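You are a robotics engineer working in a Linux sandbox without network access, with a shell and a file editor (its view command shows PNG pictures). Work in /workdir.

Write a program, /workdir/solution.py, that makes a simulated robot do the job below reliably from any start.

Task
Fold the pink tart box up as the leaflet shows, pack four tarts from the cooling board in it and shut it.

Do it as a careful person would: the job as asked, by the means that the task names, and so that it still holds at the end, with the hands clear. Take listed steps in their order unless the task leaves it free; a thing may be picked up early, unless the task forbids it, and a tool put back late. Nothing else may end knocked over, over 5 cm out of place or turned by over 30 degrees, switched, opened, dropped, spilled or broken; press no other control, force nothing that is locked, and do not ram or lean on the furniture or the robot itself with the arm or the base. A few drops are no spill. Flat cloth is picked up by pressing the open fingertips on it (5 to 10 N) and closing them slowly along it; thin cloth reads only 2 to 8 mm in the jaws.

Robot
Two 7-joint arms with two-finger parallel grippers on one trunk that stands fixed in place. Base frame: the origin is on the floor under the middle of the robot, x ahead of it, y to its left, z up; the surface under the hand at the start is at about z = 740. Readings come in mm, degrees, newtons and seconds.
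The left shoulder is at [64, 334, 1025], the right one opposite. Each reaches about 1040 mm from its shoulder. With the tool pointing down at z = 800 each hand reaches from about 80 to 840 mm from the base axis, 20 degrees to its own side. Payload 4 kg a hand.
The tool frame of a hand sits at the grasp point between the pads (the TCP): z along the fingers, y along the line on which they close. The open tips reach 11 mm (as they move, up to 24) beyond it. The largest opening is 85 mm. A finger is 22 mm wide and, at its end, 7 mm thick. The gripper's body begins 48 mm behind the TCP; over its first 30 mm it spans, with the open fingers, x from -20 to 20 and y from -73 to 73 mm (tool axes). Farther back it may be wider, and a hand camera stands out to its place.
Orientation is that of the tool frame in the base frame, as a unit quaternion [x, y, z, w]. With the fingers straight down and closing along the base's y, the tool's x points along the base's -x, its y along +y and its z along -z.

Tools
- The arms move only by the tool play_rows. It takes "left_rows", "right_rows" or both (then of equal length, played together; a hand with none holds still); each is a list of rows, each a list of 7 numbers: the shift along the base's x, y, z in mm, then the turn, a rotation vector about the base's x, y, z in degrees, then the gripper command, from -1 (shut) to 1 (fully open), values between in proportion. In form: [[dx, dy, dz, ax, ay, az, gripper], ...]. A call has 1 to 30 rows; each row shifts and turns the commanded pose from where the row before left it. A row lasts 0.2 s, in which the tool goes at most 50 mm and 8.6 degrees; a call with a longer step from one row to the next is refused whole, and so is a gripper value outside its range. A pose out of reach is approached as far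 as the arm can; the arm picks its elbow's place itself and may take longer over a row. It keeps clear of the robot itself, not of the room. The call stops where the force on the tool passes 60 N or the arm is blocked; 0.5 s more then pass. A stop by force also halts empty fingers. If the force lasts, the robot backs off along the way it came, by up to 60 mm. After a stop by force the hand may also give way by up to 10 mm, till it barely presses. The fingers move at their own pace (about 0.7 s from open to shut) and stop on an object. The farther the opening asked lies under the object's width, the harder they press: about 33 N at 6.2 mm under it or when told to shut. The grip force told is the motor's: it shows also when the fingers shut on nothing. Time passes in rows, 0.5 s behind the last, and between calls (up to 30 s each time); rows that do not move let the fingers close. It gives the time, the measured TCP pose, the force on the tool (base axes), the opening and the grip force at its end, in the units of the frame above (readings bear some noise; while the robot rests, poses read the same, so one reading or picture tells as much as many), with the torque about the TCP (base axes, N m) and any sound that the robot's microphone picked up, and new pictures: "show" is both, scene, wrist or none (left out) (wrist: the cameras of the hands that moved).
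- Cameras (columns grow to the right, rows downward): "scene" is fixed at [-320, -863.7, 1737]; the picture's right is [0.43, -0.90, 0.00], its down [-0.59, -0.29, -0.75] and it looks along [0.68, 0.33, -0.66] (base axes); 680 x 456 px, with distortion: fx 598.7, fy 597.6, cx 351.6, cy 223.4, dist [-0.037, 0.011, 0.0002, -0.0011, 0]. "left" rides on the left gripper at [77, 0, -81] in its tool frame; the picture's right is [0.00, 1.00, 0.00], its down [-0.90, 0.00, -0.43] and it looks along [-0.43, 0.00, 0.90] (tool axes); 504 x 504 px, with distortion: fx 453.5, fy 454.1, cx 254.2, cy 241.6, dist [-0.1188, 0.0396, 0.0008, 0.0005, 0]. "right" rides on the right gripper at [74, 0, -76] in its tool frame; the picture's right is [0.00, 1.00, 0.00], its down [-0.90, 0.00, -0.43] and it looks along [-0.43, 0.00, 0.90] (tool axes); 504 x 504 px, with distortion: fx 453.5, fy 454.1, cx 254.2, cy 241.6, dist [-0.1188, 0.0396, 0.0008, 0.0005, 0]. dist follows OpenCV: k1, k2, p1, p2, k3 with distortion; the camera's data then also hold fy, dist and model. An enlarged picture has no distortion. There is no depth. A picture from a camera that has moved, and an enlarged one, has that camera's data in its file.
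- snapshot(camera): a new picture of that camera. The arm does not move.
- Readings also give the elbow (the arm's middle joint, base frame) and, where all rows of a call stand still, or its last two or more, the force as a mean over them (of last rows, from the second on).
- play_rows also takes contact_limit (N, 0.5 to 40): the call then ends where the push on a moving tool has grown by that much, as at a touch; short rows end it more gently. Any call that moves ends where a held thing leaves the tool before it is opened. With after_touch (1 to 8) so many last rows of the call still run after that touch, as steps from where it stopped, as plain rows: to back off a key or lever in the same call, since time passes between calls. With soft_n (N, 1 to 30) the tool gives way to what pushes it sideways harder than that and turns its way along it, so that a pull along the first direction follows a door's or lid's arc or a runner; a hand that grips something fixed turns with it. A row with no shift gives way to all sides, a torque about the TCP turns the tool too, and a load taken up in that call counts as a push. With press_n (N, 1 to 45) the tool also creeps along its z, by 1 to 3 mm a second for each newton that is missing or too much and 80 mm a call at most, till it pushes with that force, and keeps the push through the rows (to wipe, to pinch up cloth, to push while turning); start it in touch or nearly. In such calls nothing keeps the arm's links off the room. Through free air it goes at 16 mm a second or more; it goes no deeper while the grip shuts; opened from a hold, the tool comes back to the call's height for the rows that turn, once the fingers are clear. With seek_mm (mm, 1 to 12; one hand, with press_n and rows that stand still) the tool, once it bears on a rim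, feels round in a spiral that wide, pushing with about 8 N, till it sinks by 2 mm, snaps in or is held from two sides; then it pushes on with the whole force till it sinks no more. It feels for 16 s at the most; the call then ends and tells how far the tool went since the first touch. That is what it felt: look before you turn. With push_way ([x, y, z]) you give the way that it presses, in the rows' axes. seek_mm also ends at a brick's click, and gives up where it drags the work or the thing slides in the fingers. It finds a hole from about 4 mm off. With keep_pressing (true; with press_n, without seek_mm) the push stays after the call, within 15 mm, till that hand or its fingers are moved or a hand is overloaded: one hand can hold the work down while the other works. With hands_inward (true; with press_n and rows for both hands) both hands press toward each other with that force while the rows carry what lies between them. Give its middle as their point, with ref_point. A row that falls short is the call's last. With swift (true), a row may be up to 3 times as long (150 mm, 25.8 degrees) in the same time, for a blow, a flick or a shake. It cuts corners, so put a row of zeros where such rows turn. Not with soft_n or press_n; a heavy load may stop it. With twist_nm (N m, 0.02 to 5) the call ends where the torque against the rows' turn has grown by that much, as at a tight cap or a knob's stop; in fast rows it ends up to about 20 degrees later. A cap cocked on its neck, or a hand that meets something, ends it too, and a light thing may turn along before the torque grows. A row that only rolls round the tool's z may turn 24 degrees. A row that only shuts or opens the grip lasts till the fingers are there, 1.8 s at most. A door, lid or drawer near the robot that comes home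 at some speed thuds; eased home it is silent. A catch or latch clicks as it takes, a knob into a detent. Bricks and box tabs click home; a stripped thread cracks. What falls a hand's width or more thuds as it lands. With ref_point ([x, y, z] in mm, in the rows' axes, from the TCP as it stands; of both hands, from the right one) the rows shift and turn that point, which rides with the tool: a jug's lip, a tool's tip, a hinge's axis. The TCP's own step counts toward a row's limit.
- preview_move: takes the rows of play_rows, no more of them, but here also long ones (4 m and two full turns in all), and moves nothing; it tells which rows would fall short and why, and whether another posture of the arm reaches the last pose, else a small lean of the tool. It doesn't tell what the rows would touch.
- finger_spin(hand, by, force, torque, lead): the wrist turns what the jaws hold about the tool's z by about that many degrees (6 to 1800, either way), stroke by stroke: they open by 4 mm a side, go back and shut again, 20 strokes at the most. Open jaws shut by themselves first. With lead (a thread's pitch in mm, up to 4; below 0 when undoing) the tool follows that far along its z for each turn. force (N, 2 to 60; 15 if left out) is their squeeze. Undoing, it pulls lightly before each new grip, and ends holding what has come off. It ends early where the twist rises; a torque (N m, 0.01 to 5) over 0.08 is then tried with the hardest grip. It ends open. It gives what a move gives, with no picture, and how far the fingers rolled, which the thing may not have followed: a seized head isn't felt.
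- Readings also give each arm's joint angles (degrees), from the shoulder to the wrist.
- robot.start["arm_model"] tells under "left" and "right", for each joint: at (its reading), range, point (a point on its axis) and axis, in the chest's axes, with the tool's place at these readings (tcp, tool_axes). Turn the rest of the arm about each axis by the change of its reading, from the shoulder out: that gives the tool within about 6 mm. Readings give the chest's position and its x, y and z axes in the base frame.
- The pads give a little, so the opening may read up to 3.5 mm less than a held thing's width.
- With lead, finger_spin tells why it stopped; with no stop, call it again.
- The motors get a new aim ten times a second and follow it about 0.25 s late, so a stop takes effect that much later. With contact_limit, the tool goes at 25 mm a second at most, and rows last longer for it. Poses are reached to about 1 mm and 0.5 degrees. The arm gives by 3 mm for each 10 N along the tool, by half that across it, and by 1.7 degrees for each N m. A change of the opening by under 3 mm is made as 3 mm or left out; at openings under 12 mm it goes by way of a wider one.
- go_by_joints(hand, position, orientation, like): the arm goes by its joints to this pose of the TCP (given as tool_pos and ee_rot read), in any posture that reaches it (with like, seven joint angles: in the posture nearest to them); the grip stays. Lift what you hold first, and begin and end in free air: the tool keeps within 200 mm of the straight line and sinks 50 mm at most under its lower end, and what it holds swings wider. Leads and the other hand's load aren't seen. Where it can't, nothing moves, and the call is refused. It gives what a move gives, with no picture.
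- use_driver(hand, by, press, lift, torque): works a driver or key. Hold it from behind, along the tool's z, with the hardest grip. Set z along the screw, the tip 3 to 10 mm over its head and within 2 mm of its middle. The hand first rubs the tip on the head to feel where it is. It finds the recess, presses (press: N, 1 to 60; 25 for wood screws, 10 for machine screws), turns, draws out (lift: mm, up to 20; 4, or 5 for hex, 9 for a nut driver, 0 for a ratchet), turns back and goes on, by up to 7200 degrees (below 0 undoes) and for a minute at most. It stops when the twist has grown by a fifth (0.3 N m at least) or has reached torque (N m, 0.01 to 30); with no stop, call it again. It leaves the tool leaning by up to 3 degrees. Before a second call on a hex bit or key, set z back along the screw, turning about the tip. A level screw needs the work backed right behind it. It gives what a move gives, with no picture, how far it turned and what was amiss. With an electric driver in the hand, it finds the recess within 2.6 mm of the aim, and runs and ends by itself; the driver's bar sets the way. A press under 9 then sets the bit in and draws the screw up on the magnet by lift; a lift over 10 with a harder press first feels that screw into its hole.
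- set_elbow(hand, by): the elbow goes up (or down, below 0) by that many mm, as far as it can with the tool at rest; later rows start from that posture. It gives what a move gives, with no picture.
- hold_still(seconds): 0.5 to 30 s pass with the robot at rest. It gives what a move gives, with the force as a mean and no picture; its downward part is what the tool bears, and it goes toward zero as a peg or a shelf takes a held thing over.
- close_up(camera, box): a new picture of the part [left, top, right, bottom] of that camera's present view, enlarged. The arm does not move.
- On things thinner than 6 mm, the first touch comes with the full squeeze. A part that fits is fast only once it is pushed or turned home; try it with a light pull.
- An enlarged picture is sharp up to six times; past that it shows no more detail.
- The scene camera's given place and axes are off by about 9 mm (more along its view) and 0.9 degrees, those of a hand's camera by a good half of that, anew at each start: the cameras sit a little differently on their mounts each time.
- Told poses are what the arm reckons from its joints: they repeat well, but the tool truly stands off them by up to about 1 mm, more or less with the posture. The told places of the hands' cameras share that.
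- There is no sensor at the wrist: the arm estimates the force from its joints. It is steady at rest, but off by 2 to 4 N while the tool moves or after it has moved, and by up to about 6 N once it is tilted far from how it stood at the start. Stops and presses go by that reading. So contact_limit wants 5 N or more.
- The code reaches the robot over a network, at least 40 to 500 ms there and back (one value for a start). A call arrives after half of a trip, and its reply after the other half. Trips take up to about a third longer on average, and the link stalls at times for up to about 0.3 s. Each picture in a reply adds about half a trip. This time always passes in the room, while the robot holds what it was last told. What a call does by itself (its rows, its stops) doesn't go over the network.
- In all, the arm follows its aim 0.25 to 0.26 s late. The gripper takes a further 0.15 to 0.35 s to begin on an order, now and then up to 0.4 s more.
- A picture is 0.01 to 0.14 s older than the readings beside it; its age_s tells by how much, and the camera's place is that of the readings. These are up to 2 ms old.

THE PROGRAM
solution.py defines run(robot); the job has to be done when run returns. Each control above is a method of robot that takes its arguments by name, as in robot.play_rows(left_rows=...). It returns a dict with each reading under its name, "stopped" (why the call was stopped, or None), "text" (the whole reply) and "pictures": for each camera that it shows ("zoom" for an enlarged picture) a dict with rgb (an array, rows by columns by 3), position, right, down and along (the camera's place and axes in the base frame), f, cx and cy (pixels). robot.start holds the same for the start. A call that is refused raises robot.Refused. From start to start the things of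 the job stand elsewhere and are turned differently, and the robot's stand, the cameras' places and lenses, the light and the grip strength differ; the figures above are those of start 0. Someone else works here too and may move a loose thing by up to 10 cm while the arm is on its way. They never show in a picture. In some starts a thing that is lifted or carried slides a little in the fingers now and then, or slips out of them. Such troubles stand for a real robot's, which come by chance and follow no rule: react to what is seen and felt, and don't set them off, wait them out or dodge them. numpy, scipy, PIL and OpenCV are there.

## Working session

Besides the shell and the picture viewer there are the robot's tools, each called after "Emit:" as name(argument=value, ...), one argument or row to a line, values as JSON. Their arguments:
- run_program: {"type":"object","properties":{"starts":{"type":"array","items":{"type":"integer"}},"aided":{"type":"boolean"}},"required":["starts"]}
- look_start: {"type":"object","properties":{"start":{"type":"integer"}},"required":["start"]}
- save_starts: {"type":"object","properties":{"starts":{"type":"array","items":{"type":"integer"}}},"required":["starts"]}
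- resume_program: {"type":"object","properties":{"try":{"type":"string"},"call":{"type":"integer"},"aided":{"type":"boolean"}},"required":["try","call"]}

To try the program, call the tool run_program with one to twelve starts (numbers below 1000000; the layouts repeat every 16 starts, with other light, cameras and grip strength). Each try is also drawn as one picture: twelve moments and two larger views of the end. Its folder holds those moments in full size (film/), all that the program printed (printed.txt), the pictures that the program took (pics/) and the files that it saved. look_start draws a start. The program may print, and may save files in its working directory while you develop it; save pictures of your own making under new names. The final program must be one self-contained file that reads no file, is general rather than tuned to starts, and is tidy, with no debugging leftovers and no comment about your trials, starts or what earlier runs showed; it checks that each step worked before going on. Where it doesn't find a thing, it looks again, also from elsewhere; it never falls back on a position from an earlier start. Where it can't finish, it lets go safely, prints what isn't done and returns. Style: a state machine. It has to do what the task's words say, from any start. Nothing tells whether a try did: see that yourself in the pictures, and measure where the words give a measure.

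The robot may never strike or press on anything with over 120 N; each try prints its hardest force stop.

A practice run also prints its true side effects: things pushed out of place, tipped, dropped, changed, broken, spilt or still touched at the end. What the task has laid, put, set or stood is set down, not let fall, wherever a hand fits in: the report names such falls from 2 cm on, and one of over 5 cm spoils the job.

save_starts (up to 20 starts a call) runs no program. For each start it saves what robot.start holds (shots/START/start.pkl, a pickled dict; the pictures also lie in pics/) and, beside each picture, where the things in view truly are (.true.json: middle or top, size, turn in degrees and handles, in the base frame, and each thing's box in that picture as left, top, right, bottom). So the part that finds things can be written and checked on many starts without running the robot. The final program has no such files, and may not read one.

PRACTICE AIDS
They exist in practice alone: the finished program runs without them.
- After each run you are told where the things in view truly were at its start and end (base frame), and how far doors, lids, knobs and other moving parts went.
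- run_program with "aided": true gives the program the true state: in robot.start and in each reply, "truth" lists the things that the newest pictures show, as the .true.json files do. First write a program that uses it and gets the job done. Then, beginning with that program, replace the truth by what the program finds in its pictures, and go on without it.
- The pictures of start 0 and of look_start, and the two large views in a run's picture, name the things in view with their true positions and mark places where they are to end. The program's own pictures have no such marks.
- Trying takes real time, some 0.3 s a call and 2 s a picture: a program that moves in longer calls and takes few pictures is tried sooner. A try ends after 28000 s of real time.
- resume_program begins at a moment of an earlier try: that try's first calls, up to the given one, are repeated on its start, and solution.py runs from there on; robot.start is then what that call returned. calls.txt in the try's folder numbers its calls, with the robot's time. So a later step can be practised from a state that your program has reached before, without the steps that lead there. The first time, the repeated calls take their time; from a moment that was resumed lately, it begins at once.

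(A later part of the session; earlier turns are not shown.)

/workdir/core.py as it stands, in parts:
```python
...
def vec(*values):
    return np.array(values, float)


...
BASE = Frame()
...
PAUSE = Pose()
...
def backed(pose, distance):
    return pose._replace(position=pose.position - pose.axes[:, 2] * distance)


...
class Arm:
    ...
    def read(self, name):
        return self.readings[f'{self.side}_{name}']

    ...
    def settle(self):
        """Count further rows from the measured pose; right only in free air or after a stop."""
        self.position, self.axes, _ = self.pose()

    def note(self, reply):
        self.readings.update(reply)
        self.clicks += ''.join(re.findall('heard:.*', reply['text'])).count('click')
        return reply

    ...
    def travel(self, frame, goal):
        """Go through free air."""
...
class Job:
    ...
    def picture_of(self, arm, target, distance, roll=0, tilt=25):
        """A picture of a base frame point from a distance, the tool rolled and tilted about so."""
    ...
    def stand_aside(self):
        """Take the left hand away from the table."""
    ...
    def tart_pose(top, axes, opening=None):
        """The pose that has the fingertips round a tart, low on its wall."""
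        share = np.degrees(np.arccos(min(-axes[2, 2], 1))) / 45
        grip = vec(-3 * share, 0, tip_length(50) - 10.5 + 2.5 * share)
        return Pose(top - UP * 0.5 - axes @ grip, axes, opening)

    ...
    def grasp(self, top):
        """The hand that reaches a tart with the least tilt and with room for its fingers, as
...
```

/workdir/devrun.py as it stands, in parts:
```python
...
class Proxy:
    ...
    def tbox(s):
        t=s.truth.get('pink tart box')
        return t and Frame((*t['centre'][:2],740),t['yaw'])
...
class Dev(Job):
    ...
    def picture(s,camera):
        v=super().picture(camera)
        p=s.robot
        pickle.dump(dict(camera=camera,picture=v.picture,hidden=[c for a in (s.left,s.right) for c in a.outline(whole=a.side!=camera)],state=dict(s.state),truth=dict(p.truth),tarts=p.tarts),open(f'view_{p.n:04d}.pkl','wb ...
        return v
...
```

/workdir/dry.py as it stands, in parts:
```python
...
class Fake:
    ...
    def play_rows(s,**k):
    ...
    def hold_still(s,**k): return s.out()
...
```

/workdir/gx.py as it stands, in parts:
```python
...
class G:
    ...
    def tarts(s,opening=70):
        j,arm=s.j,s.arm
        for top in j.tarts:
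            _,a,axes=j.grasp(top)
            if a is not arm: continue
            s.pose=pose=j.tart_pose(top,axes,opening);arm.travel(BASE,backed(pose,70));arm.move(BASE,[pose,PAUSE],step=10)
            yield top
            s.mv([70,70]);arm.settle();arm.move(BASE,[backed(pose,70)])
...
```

Emit:
resume_program(
  try="088_start225",
  call=467,
)

```text
start 225: the program ran to its end; ended at 766 s after 8 calls; force stops 0; side effects: tart is still touched; picture: runs/091_start225/film.png
truly, at the start (base frame, mm): pink tart box middle [614.0, -383.0, 741.0], turned 117.0 degrees; tart middle [832.0, -213.0, 759.0], turned 148.0 degrees; pink tart box inside top [612.0, -384.0, 743.0], turned 117.0 degrees; tart middle [912.0, -236.0, 759.0], turned 111.0 degrees; tart middle [752.0, -190.0, 759.0], turned -175.0 degrees; tart middle [992.0, -259.0, 759.0], turned 74.0 degrees; pink tart box back wall middle [522.0, -430.0, 741.0], turned to -0.0 degrees (shut 90.0, open 0.0); pink tart box right back ear middle [478.0, -343.0, 741.0], turned to 0.0 degrees (shut 90.0, open 0.0); pink tart box lid middle [435.0, -476.0, 741.0], turned to 0.0 degrees (shut 90.0, open 0.0); pink tart box right lid wing middle [392.0, -398.0, 741.0], turned to 0.0 degrees (shut 90.0, open 0.0); pink tart box right side middle [569.0, -296.0, 741.0], turned to 0.0 degrees (shut 90.0, open 0.0); pink tart box left back ear middle [568.0, -517.0, 741.0], turned to 0.0 degrees (shut 90.0, open 0.0); pink tart box left lid wing middle [474.0, -555.0, 741.0], turned to 0.0 degrees (shut 90.0, open 0.0); pink tart box lid flap middle [352.0, -519.0, 741.0], turned to 0.0 degrees (shut 90.0, open 0.0); juice cup middle [647.0, 180.0, 758.0], turned -45.0 degrees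; pink tart box left side middle [659.0, -470.0, 741.0], turned to 0.0 degrees (shut 90.0, open 0.0)
truly, at the end (base frame, mm): pink tart box middle [536.0, -300.0, 741.0], turned 132.0 degrees; tart middle [540.0, -253.0, 752.0], turned -136.0 degrees; pink tart box inside top [535.0, -301.0, 743.0], turned 132.0 degrees; tart middle [533.0, -344.0, 752.0], turned 10.0 degrees; tart middle [582.0, -304.0, 752.0], turned 65.0 degrees; tart middle [754.0, -185.0, 759.0], turned -177.0 degrees; cooling board middle [872.0, -221.0, 745.0], turned 73.0 degrees; pink tart box front wall middle [597.0, -245.0, 763.0], turned to 89.4 degrees (shut 90.0, open 0.0); pink tart box wall top middle [595.0, -247.0, 785.0], turned to 83.2 degrees (shut 90.0, open 0.0); pink tart box inner wall middle [592.0, -250.0, 764.0], turned to 95.8 degrees (shut 90.0, open 0.0); pink tart box right side middle [485.0, -243.0, 763.0], turned to 90.1 degrees (shut 90.0, open 0.0); pink tart box right back ear middle [444.0, -314.0, 763.0], turned to 90.3 degrees (shut 90.0, open 0.0); pink tart box left side middle [588.0, -357.0, 763.0], turned to 89.8 degrees (shut 90.0, open 0.0); spindle cap middle [771.0, 64.0, 748.0], turned -45.0 degrees; pink tart box right lid wing middle [365.0, -359.0, 831.0], turned to 94.5 degrees (shut 90.0, open 0.0); pink tart box back wall middle [464.0, -366.0, 755.0], turned to 39.9 degrees (shut 90.0, open 0.0)
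truly, parts that move: pink tart box back wall turns from 90 (shut) to 0 (open) degrees: -0 at the start, -0 to 39.9 on the way, 39.9 at the end; pink tart box right back ear turns from 90 (shut) to 0 (open) degrees: 0 at the start, 0 to 90.3 on the way, 90.3 at the end; pink tart box lid turns from 90 (shut) to 0 (open) degrees: 0 at the start, 0 to 0 on the way, 0 at the end; pink tart box right lid wing turns from 90 (shut) to 0 (open) degrees: 0 at the start, 0 to 94.5 on the way, 94.5 at the end; pink tart box right side turns from 90 (shut) to 0 (open) degrees: 0 at the start, 0 to 90.1 on the way, 90.1 at the end; pink tart box left back ear turns from 90 (shut) to 0 (open) degrees: 0 at the start, 0 to 0 on the way, 0 at the end; pink tart box left lid wing turns from 90 (shut) to 0 (open) degrees: 0 at the start, 0 to 0 on the way, 0 at the end; pink tart box lid flap turns from 90 (shut) to 0 (open) degrees: 0 at the start, 0 to 0 on the way, 0 at the end
grip t2.50 w47.5 g1.0 F[-0.8, 1.3, -1.7] p[752.4, -184.7, 776.4] stopped in row 6 (right hand): the held thing left the tool; the commanded pose is now the measured one
clock: 758.3
left_tool_pos: [450.5, -116.4, 888.8]
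left_ee_rot: [0.868, -0.361, 0.316, 0.131]
left_force: [0.1, -3.0, -0.6]
left_mean force: [0.08, -3.07, -0.57]
left_torque: [0.39, 0.0, 0.09]
left_width: 85.3
left_finger_force: 0.0
left_joint angles: [55.9, 31.0, 7.5, 114.7, 1.2, -5.4, -7.0]
left_elbow: [186.0, 153.0, 1385.1]
right_tool_pos: [752.4, -184.7, 776.4]
right_ee_rot: [0.994, 0.107, 0.018, -0.001]
right_force: [-0.8, 1.3, -1.7]
right_mean force: [0.0, 0.92, -0.63]
right_torque: [-0.24, -0.12, 0.05]
right_width: 47.5
right_finger_force: 1.0
right_joint angles: [12.0, 69.4, 1.0, 36.7, -1.0, 71.8, 0.9]
right_elbow: [446.0, -253.0, 1172.8]
right joints allow a turn about the tool's z of: [190.0, -190.0]
chest position: [0.1, 0.0, 1024.8]
chest axes: [[1.0, 0.0, 0.0], [0.0, 1.0, 0.0], [0.0, 0.0, 1.0]]
stopped in row 6 (right hand): the held thing left the tool; the commanded pose i
wait t3.80 w47.5 g0.8 F[-0.6, 1.3, -1.8] p[752.4, -184.7, 776.4] None
wait t4.80 w47.5 g0.2 F[-0.7, 1.2, -1.7] p[752.4, -184.7, 776.3] None
wait t5.90 w47.5 g0.4 F[-0.8, 1.3, -1.7] p[752.4, -184.7, 776.3] None
wait t7.00 w47.5 g0.8 F[-0.7, 1.3, -1.8] p[752.4, -184.7, 776.3] None
wait t8.10 w47.5 g0.5 F[-0.8, 1.2, -1.8] p[752.4, -184.7, 776.3] None
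wait t9.10 w47.5 g0.7 F[-0.7, 1.4, -1.8] p[752.4, -184.7, 776.3] None
wait t10.30 w47.5 g0.7 F[-0.6, 1.3, -1.7] p[752.4, -184.7, 776.3] None
```

```bash
cd /workdir && cat > ex1.py <<'EOF'
def run(robot):
    t0 = robot.start['clock']
    def show(tag, r):
        print(tag, f"t{r['clock']-t0:.2f} w{r['right_width']} g{r['right_finger_force']} F{r['right_force']} p{r['right_tool_pos']}", r['stopped'])
        return r
    def rows(ws): return [[0]*6+[w/42.6-1] for w in ws]
    show('start', robot.start)
    r = show('grip', robot.play_rows(right_rows=rows([44.4]*3)))
    for k in range(4):
        show('wait', robot.hold_still(seconds=0.5))
EOF
cp ex1.py solution.py
```

```text
(no output)
```

Emit:
resume_program(
  try="088_start225",
  call=469,
)

```text
start 225: the program ran to its end; ended at 766 s after 5 calls; force stops 0; side effects: tart broken; tart is still touched; picture: runs/092_start225/film.png
truly, at the start (base frame, mm): pink tart box middle [614.0, -383.0, 741.0], turned 117.0 degrees; tart middle [832.0, -213.0, 759.0], turned 148.0 degrees; pink tart box inside top [612.0, -384.0, 743.0], turned 117.0 degrees; tart middle [912.0, -236.0, 759.0], turned 111.0 degrees; tart middle [752.0, -190.0, 759.0], turned -175.0 degrees; tart middle [992.0, -259.0, 759.0], turned 74.0 degrees; pink tart box back wall middle [522.0, -430.0, 741.0], turned to -0.0 degrees (shut 90.0, open 0.0); pink tart box right back ear middle [478.0, -343.0, 741.0], turned to 0.0 degrees (shut 90.0, open 0.0); pink tart box lid middle [435.0, -476.0, 741.0], turned to 0.0 degrees (shut 90.0, open 0.0); pink tart box right lid wing middle [392.0, -398.0, 741.0], turned to 0.0 degrees (shut 90.0, open 0.0); pink tart box right side middle [569.0, -296.0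, 741.0], turned to 0.0 degrees (shut 90.0, open 0.0); pink tart box left back ear middle [568.0, -517.0, 741.0], turned to 0.0 degrees (shut 90.0, open 0.0); pink tart box left lid wing middle [474.0, -555.0, 741.0], turned to 0.0 degrees (shut 90.0, open 0.0); pink tart box lid flap middle [352.0, -519.0, 741.0], turned to 0.0 degrees (shut 90.0, open 0.0); juice cup middle [647.0, 180.0, 758.0], turned -45.0 degrees; pink tart box left side middle [659.0, -470.0, 741.0], turned to 0.0 degrees (shut 90.0, open 0.0)
truly, at the end (base frame, mm): pink tart box middle [536.0, -300.0, 741.0], turned 132.0 degrees; tart middle [540.0, -253.0, 752.0], turned -136.0 degrees; pink tart box inside top [535.0, -301.0, 743.0], turned 132.0 degrees; tart middle [533.0, -344.0, 752.0], turned 10.0 degrees; tart middle [582.0, -304.0, 752.0], turned 65.0 degrees; tart middle [754.0, -185.0, 759.0], turned -177.0 degrees; cooling board middle [872.0, -221.0, 745.0], turned 73.0 degrees; pink tart box front wall middle [597.0, -245.0, 763.0], turned to 89.4 degrees (shut 90.0, open 0.0); pink tart box wall top middle [595.0, -247.0, 785.0], turned to 83.2 degrees (shut 90.0, open 0.0); pink tart box inner wall middle [592.0, -250.0, 764.0], turned to 95.8 degrees (shut 90.0, open 0.0); pink tart box right side middle [485.0, -243.0, 763.0], turned to 90.1 degrees (shut 90.0, open 0.0); pink tart box right back ear middle [444.0, -314.0, 763.0], turned to 90.3 degrees (shut 90.0, open 0.0); pink tart box left side middle [588.0, -357.0, 763.0], turned to 89.8 degrees (shut 90.0, open 0.0); spindle cap middle [771.0, 64.0, 748.0], turned -45.0 degrees; pink tart box right lid wing middle [365.0, -359.0, 831.0], turned to 94.5 degrees (shut 90.0, open 0.0); pink tart box back wall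 middle [464.0, -366.0, 755.0], turned to 39.9 degrees (shut 90.0, open 0.0)
truly, parts that move: pink tart box back wall turns from 90 (shut) to 0 (open) degrees: -0 at the start, -0 to 39.9 on the way, 39.9 at the end; pink tart box right back ear turns from 90 (shut) to 0 (open) degrees: 0 at the start, 0 to 90.3 on the way, 90.3 at the end; pink tart box lid turns from 90 (shut) to 0 (open) degrees: 0 at the start, 0 to 0 on the way, 0 at the end; pink tart box right lid wing turns from 90 (shut) to 0 (open) degrees: 0 at the start, 0 to 94.5 on the way, 94.5 at the end; pink tart box right side turns from 90 (shut) to 0 (open) degrees: 0 at the start, 0 to 90.1 on the way, 90.1 at the end; pink tart box left back ear turns from 90 (shut) to 0 (open) degrees: 0 at the start, 0 to 0 on the way, 0 at the end; pink tart box left lid wing turns from 90 (shut) to 0 (open) degrees: 0 at the start, 0 to 0 on the way, 0 at the end; pink tart box lid flap turns from 90 (shut) to 0 (open) degrees: 0 at the start, 0 to 0 on the way, 0 at the end
start t0.00 w47.5 g1.0 F[-0.7, 1.4, -1.7] p[752.1, -184.6, 776.3] None
grip t1.80 w45.4 g0.9 F[-1.1, 0.8, -1.3] p[752.0, -184.6, 775.8] stopped in row 3 (right hand): the held thing left the tool; the commanded pose is now the measured one
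wait t3.00 w45.4 g0.7 F[-0.9, 0.9, -1.2] p[752.0, -184.7, 775.8] None
wait t4.10 w45.4 g0.1 F[-1.0, 0.9, -1.2] p[752.0, -184.7, 775.8] None
wait t5.20 w45.4 g0.3 F[-1.0, 0.9, -1.2] p[752.0, -184.7, 775.8] None
wait t6.50 w45.4 g0.7 F[-0.9, 0.8, -1.3] p[752.0, -184.7, 775.8] None
```

```bash
cd /workdir && cat > ex1.py <<'EOF'
import numpy as np
from PIL import Image
def run(robot):
    t0 = robot.start['clock']
    def show(tag, r):
        print(tag, f"t{r['clock']-t0:.2f} w{r['right_width']} g{r['right_finger_force']}", r['stopped'])
        return r
    show('start', robot.start)
    pics = [robot.snapshot(camera='right')['pictures']['right']['rgb']]
    show('grip', robot.play_rows(right_rows=[[0, 0, 0.2, 0, 0, 0, 44.4/42.6-1]]))
    for k in range(23):
        pics.append(robot.snapshot(camera='right')['pictures']['right']['rgb'])
    show('wait', robot.hold_still(seconds=0.5))
    np.save('trace.npy', np.array(pics))
EOF
cp ex1.py solution.py
```

```text
(no output)
```

Emit:
resume_program(
  try="088_start225",
  call=469,
)

```text
start 225: the program ran to its end; ended at 765 s after 26 calls; force stops 0; side effects: tart broken; tart is still touched; picture: runs/093_start225/film.png
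truly, at the start (base frame, mm): pink tart box middle [614.0, -383.0, 741.0], turned 117.0 degrees; tart middle [832.0, -213.0, 759.0], turned 148.0 degrees; pink tart box inside top [612.0, -384.0, 743.0], turned 117.0 degrees; tart middle [912.0, -236.0, 759.0], turned 111.0 degrees; tart middle [752.0, -190.0, 759.0], turned -175.0 degrees; tart middle [992.0, -259.0, 759.0], turned 74.0 degrees; pink tart box back wall middle [522.0, -430.0, 741.0], turned to -0.0 degrees (shut 90.0, open 0.0); pink tart box right back ear middle [478.0, -343.0, 741.0], turned to 0.0 degrees (shut 90.0, open 0.0); pink tart box lid middle [435.0, -476.0, 741.0], turned to 0.0 degrees (shut 90.0, open 0.0); pink tart box right lid wing middle [392.0, -398.0, 741.0], turned to 0.0 degrees (shut 90.0, open 0.0); pink tart box right side middle [569.0, -296.0, 741.0], turned to 0.0 degrees (shut 90.0, open 0.0); pink tart box left back ear middle [568.0, -517.0, 741.0], turned to 0.0 degrees (shut 90.0, open 0.0); pink tart box left lid wing middle [474.0, -555.0, 741.0], turned to 0.0 degrees (shut 90.0, open 0.0); pink tart box lid flap middle [352.0, -519.0, 741.0], turned to 0.0 degrees (shut 90.0, open 0.0); juice cup middle [647.0, 180.0, 758.0], turned -45.0 degrees; pink tart box left side middle [659.0, -470.0, 741.0], turned to 0.0 degrees (shut 90.0, open 0.0)
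truly, at the end (base frame, mm): pink tart box middle [536.0, -300.0, 741.0], turned 132.0 degrees; tart middle [540.0, -253.0, 752.0], turned -136.0 degrees; pink tart box inside top [535.0, -301.0, 743.0], turned 132.0 degrees; tart middle [533.0, -344.0, 752.0], turned 10.0 degrees; tart middle [582.0, -304.0, 752.0], turned 65.0 degrees; tart middle [754.0, -185.0, 759.0], turned -177.0 degrees; cooling board middle [872.0, -221.0, 745.0], turned 73.0 degrees; pink tart box front wall middle [597.0, -245.0, 763.0], turned to 89.4 degrees (shut 90.0, open 0.0); pink tart box wall top middle [595.0, -247.0, 785.0], turned to 83.2 degrees (shut 90.0, open 0.0); pink tart box inner wall middle [592.0, -250.0, 764.0], turned to 95.8 degrees (shut 90.0, open 0.0); pink tart box right side middle [485.0, -243.0, 763.0], turned to 90.1 degrees (shut 90.0, open 0.0); pink tart box right back ear middle [444.0, -314.0, 763.0], turned to 90.3 degrees (shut 90.0, open 0.0); pink tart box left side middle [588.0, -357.0, 763.0], turned to 89.8 degrees (shut 90.0, open 0.0); spindle cap middle [771.0, 64.0, 748.0], turned -45.0 degrees; pink tart box right lid wing middle [365.0, -359.0, 831.0], turned to 94.5 degrees (shut 90.0, open 0.0); pink tart box back wall middle [464.0, -366.0, 755.0], turned to 39.9 degrees (shut 90.0, open 0.0)
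truly, parts that move: pink tart box back wall turns from 90 (shut) to 0 (open) degrees: -0 at the start, -0 to 39.9 on the way, 39.9 at the end; pink tart box right back ear turns from 90 (shut) to 0 (open) degrees: 0 at the start, 0 to 90.3 on the way, 90.3 at the end; pink tart box lid turns from 90 (shut) to 0 (open) degrees: 0 at the start, 0 to 0 on the way, 0 at the end; pink tart box right lid wing turns from 90 (shut) to 0 (open) degrees: 0 at the start, 0 to 94.5 on the way, 94.5 at the end; pink tart box right side turns from 90 (shut) to 0 (open) degrees: 0 at the start, 0 to 90.1 on the way, 90.1 at the end; pink tart box left back ear turns from 90 (shut) to 0 (open) degrees: 0 at the start, 0 to 0 on the way, 0 at the end; pink tart box left lid wing turns from 90 (shut) to 0 (open) degrees: 0 at the start, 0 to 0 on the way, 0 at the end; pink tart box lid flap turns from 90 (shut) to 0 (open) degrees: 0 at the start, 0 to 0 on the way, 0 at the end
start t0.00 w47.5 g1.0 None
grip t1.90 w45.4 g0.9 stopped in row 1 (right hand): the held thing left the tool; the commanded pose is now the measured one
wait t5.80 w45.4 g0.7 None
```

```bash
cd /workdir && sed -i 's/robot.play_rows(right_rows=\[\[0, 0, 0.2, 0, 0, 0, 44.4\/42.6-1\]\])/robot.play_rows(right_rows=[[0, 0, 0, 0, 0, 2.0, 44.4\/42.6-1]], left_rows=[[0, 0, 8, 0, 0, 0, 1]])/; s/range(23)/range(17)/' ex1.py && grep -n play_rows ex1.py && cp ex1.py solution.py
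```

```text
10:    show('grip', robot.play_rows(right_rows=[[0, 0, 0, 0, 0, 2.0, 44.4/42.6-1]], left_rows=[[0, 0, 8, 0, 0, 0, 1]]))
```

Emit:
resume_program(
  try="088_start225",
  call=469,
)

```text
start 225: the program ran to its end; ended at 765 s after 20 calls; force stops 0; side effects: tart broken; tart is still touched; picture: runs/094_start225/film.png
truly, at the start (base frame, mm): pink tart box middle [614.0, -383.0, 741.0], turned 117.0 degrees; tart middle [832.0, -213.0, 759.0], turned 148.0 degrees; pink tart box inside top [612.0, -384.0, 743.0], turned 117.0 degrees; tart middle [912.0, -236.0, 759.0], turned 111.0 degrees; tart middle [752.0, -190.0, 759.0], turned -175.0 degrees; tart middle [992.0, -259.0, 759.0], turned 74.0 degrees; pink tart box back wall middle [522.0, -430.0, 741.0], turned to -0.0 degrees (shut 90.0, open 0.0); pink tart box right back ear middle [478.0, -343.0, 741.0], turned to 0.0 degrees (shut 90.0, open 0.0); pink tart box lid middle [435.0, -476.0, 741.0], turned to 0.0 degrees (shut 90.0, open 0.0); pink tart box right lid wing middle [392.0, -398.0, 741.0], turned to 0.0 degrees (shut 90.0, open 0.0); pink tart box right side middle [569.0, -296.0, 741.0], turned to 0.0 degrees (shut 90.0, open 0.0); pink tart box left back ear middle [568.0, -517.0, 741.0], turned to 0.0 degrees (shut 90.0, open 0.0); pink tart box left lid wing middle [474.0, -555.0, 741.0], turned to 0.0 degrees (shut 90.0, open 0.0); pink tart box lid flap middle [352.0, -519.0, 741.0], turned to 0.0 degrees (shut 90.0, open 0.0); juice cup middle [647.0, 180.0, 758.0], turned -45.0 degrees; pink tart box left side middle [659.0, -470.0, 741.0], turned to 0.0 degrees (shut 90.0, open 0.0)
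truly, at the end (base frame, mm): pink tart box middle [536.0, -300.0, 741.0], turned 132.0 degrees; tart middle [540.0, -253.0, 752.0], turned -136.0 degrees; pink tart box inside top [535.0, -301.0, 743.0], turned 132.0 degrees; tart middle [533.0, -344.0, 752.0], turned 10.0 degrees; tart middle [582.0, -304.0, 752.0], turned 65.0 degrees; tart middle [754.0, -184.0, 759.0], turned -175.0 degrees; cooling board middle [872.0, -221.0, 745.0], turned 73.0 degrees; pink tart box front wall middle [597.0, -245.0, 763.0], turned to 89.4 degrees (shut 90.0, open 0.0); pink tart box wall top middle [595.0, -247.0, 785.0], turned to 83.2 degrees (shut 90.0, open 0.0); pink tart box inner wall middle [592.0, -250.0, 764.0], turned to 95.8 degrees (shut 90.0, open 0.0); pink tart box right side middle [485.0, -243.0, 763.0], turned to 90.1 degrees (shut 90.0, open 0.0); pink tart box right back ear middle [444.0, -314.0, 763.0], turned to 90.3 degrees (shut 90.0, open 0.0); pink tart box left side middle [588.0, -357.0, 763.0], turned to 89.8 degrees (shut 90.0, open 0.0); spindle cap middle [771.0, 64.0, 748.0], turned -45.0 degrees; pink tart box right lid wing middle [365.0, -359.0, 831.0], turned to 94.5 degrees (shut 90.0, open 0.0); pink tart box back wall middle [464.0, -366.0, 755.0], turned to 39.9 degrees (shut 90.0, open 0.0)
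truly, parts that move: pink tart box back wall turns from 90 (shut) to 0 (open) degrees: -0 at the start, -0 to 39.9 on the way, 39.9 at the end; pink tart box right back ear turns from 90 (shut) to 0 (open) degrees: 0 at the start, 0 to 90.3 on the way, 90.3 at the end; pink tart box lid turns from 90 (shut) to 0 (open) degrees: 0 at the start, 0 to 0 on the way, 0 at the end; pink tart box right lid wing turns from 90 (shut) to 0 (open) degrees: 0 at the start, 0 to 94.5 on the way, 94.5 at the end; pink tart box right side turns from 90 (shut) to 0 (open) degrees: 0 at the start, 0 to 90.1 on the way, 90.1 at the end; pink tart box left back ear turns from 90 (shut) to 0 (open) degrees: 0 at the start, 0 to 0 on the way, 0 at the end; pink tart box left lid wing turns from 90 (shut) to 0 (open) degrees: 0 at the start, 0 to 0 on the way, 0 at the end; pink tart box lid flap turns from 90 (shut) to 0 (open) degrees: 0 at the start, 0 to 0 on the way, 0 at the end
start t0.00 w47.5 g1.0 None
grip t1.90 w45.4 g0.2 stopped in row 1 (right hand): the held thing left the tool; the commanded pose is now the measured one
wait t5.00 w45.4 g0.2 None
```

```bash
cd /workdir && cat > ex1.py <<'EOF'
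def run(robot):
    last = [robot.start['clock']]
    sg = [1]
    right = robot.start['right_width']
    def go(ws, move):
        rows = []
        for w in ws:
            sg[0] = -sg[0]
            rows.append([0, 0, 3 * sg[0] * move, 0, 0, 0, w/42.6-1])
        r = robot.play_rows(left_rows=rows)
        dt, last[0] = r['clock'] - last[0], r['clock']
        return f"{dt:.1f}:{r['left_width']:.1f}" + ('!' if r['stopped'] else '')
    for move in (1, 0):
        for a, b in ((51, 47.5), (70, 48)):
            out = []
            for k in range(16):
                go([a + 6], 0); go([a], 0); go([a], 0)
                out.append(go([b], move) + '>' + go([b], move).split(':')[1])
            print(move, a, b, ' '.join(out))
EOF
cp ex1.py solution.py
```

```text
(no output)
```

Emit:
resume_program(
  try="088_start225",
  call=467,
)

```text
start 225: the program ran to its end; ended at 1088 s after 320 calls; force stops 0; side effects: none; picture: runs/095_start225/film.png
truly, at the start (base frame, mm): pink tart box middle [614.0, -383.0, 741.0], turned 117.0 degrees; tart middle [832.0, -213.0, 759.0], turned 148.0 degrees; pink tart box inside top [612.0, -384.0, 743.0], turned 117.0 degrees; tart middle [912.0, -236.0, 759.0], turned 111.0 degrees; tart middle [752.0, -190.0, 759.0], turned -175.0 degrees; tart middle [992.0, -259.0, 759.0], turned 74.0 degrees; pink tart box back wall middle [522.0, -430.0, 741.0], turned to -0.0 degrees (shut 90.0, open 0.0); pink tart box right back ear middle [478.0, -343.0, 741.0], turned to 0.0 degrees (shut 90.0, open 0.0); pink tart box lid middle [435.0, -476.0, 741.0], turned to 0.0 degrees (shut 90.0, open 0.0); pink tart box right lid wing middle [392.0, -398.0, 741.0], turned to 0.0 degrees (shut 90.0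, open 0.0); pink tart box right side middle [569.0, -296.0, 741.0], turned to 0.0 degrees (shut 90.0, open 0.0); pink tart box left back ear middle [568.0, -517.0, 741.0], turned to 0.0 degrees (shut 90.0, open 0.0); pink tart box left lid wing middle [474.0, -555.0, 741.0], turned to 0.0 degrees (shut 90.0, open 0.0); pink tart box lid flap middle [352.0, -519.0, 741.0], turned to 0.0 degrees (shut 90.0, open 0.0); juice cup middle [647.0, 180.0, 758.0], turned -45.0 degrees; pink tart box left side middle [659.0, -470.0, 741.0], turned to 0.0 degrees (shut 90.0, open 0.0)
truly, at the end (base frame, mm): pink tart box middle [536.0, -300.0, 741.0], turned 132.0 degrees; tart middle [540.0, -253.0, 752.0], turned -136.0 degrees; pink tart box inside top [535.0, -301.0, 743.0], turned 132.0 degrees; tart middle [533.0, -344.0, 752.0], turned 10.0 degrees; tart middle [582.0, -304.0, 752.0], turned 65.0 degrees; tart middle [754.0, -184.0, 759.0], turned -176.0 degrees; cooling board middle [872.0, -221.0, 745.0], turned 73.0 degrees; pink tart box front wall middle [597.0, -245.0, 763.0], turned to 89.4 degrees (shut 90.0, open 0.0); pink tart box wall top middle [595.0, -247.0, 785.0], turned to 83.2 degrees (shut 90.0, open 0.0); pink tart box inner wall middle [592.0, -250.0, 764.0], turned to 95.8 degrees (shut 90.0, open 0.0); pink tart box right side middle [485.0, -243.0, 763.0], turned to 90.1 degrees (shut 90.0, open 0.0); pink tart box right back ear middle [444.0, -314.0, 763.0], turned to 90.3 degrees (shut 90.0, open 0.0); pink tart box left side middle [588.0, -357.0, 763.0], turned to 89.8 degrees (shut 90.0, open 0.0); spindle cap middle [771.0, 64.0, 748.0], turned -45.0 degrees; pink tart box right lid wing middle [365.0, -359.0, 831.0], turned to 94.5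 degrees (shut 90.0, open 0.0); pink tart box back wall middle [464.0, -366.0, 755.0], turned to 39.9 degrees (shut 90.0, open 0.0)
truly, parts that move: pink tart box back wall turns from 90 (shut) to 0 (open) degrees: -0 at the start, -0 to 39.9 on the way, 39.9 at the end; pink tart box right back ear turns from 90 (shut) to 0 (open) degrees: 0 at the start, 0 to 90.3 on the way, 90.3 at the end; pink tart box lid turns from 90 (shut) to 0 (open) degrees: 0 at the start, 0 to 0 on the way, 0 at the end; pink tart box right lid wing turns from 90 (shut) to 0 (open) degrees: 0 at the start, 0 to 94.5 on the way, 94.5 at the end; pink tart box right side turns from 90 (shut) to 0 (open) degrees: 0 at the start, 0 to 90.1 on the way, 90.1 at the end; pink tart box left back ear turns from 90 (shut) to 0 (open) degrees: 0 at the start, 0 to 0 on the way, 0 at the end; pink tart box left lid wing turns from 90 (shut) to 0 (open) degrees: 0 at the start, 0 to 0 on the way, 0 at the end; pink tart box lid flap turns from 90 (shut) to 0 (open) degrees: 0 at the start, 0 to 0 on the way, 0 at the end
1 51 47.5 1.2:47.9>47.9 1.5:47.9>47.9 1.3:47.2>47.2 1.2:47.9>47.9 1.3:47.9>47.9 1.5:47.9>47.9 1.3:47.9>47.9 1.3:47.9>47.9 1.3:47.9>47.9 1.2:47.9>47.9 1.3:47.2>47.2 1.3:47.9>47.9 1.2:47.2>47.2 1.3:47.2>47.2 1.2:47.2>47.2 1.3:47.2>47.2
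1 70 48 1.2:47.9>47.9 1.3:47.9>47.9 1.3:47.9>47.9 1.3:47.9>47.9 1.3:47.9>47.9 1.2:47.9>47.9 1.3:47.9>47.9 1.2:47.9>47.9 1.3:47.9>47.9 1.3:47.9>47.9 1.3:47.9>47.9 1.3:47.9>47.9 1.3:47.9>47.9 1.4:47.9>47.9 1.2:47.9>47.9 1.2:47.9>47.9
0 51 47.5 1.3:47.2>47.2 1.2:47.2>47.2 1.2:47.2>47.2 1.3:47.2>47.2 1.3:47.2>47.2 1.2:47.2>47.2 1.3:47.2>47.2 1.2:47.2>47.2 1.3:47.2>47.2 1.3:47.2>47.2 1.2:47.2>47.2 1.3:47.2>47.2 1.2:47.2>47.2 1.2:47.2>47.2 1.3:47.2>47.2 1.3:47.2>47.2
0 70 48 1.3:48.2>48.2 1.2:48.2>48.2 1.3:48.2>48.2 1.4:48.2>48.2 1.2:48.2>48.2 1.1:48.2>48.2 1.4:48.2>48.2 1.2:48.2>48.2 1.2:48.2>48.2 1.4:48.2>48.2 1.2:48.2>48.2 1.2:48.2>48.2 1.2:48.2>48.2 1.4:48.2>48.2 1.2:48.2>48.2 1.3:48.2>48.2
```

```bash
cd /workdir && cat > ex2.py <<'EOF'
import sys;sys.path.insert(0,'/workdir')
from devrun import *
PROC=[58,54,51,47.5,47.5,47.5]
def run(robot):
    p=Proxy(robot);j=Dev(p);p.job=j
    j.stand_aside();j.picture('scene');T=p.tbox();j.state.update(x=T.origin[0],y=T.origin[1],yaw=T.yaw)
    j.picture_of(j.right,np.mean([t['centre'] for t in p.tarts],0),450)
    j.tarts=[vec(*t['centre'][:2],766.5) for t in p.tarts];arm=j.right
    def mv(way,d=(0,0,0)):
        rows=[[*(d if k==0 else (0,0,0)),0,0,0,w/42.6-1] for k,w in enumerate(way)];r=arm.note(robot.play_rows(right_rows=rows));arm.opening=way[-1]
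        return f"{arm.read('width'):.0f}/{arm.read('finger_force'):.0f}"+('!' if r['stopped'] else '')
    f=open('res.txt','w')
    for top in j.tarts[:4]:
        _,a,axes=j.grasp(top)
        if a is not arm: continue
        pose=j.tart_pose(top,axes,70);arm.travel(BASE,backed(pose,70));arm.move(BASE,[pose,PAUSE],step=10)
        out=[]
        for k in range(20):
            out.append(mv(PROC));mv([70,70],[float(v) for v in axes[:,1]*(1.2 if k%2 else -1.2)])
        print(' '.join(out),file=f,flush=True)
        arm.settle();arm.move(BASE,[backed(pose,70)])
EOF
cp ex2.py solution.py
```

```text
(no output)
```

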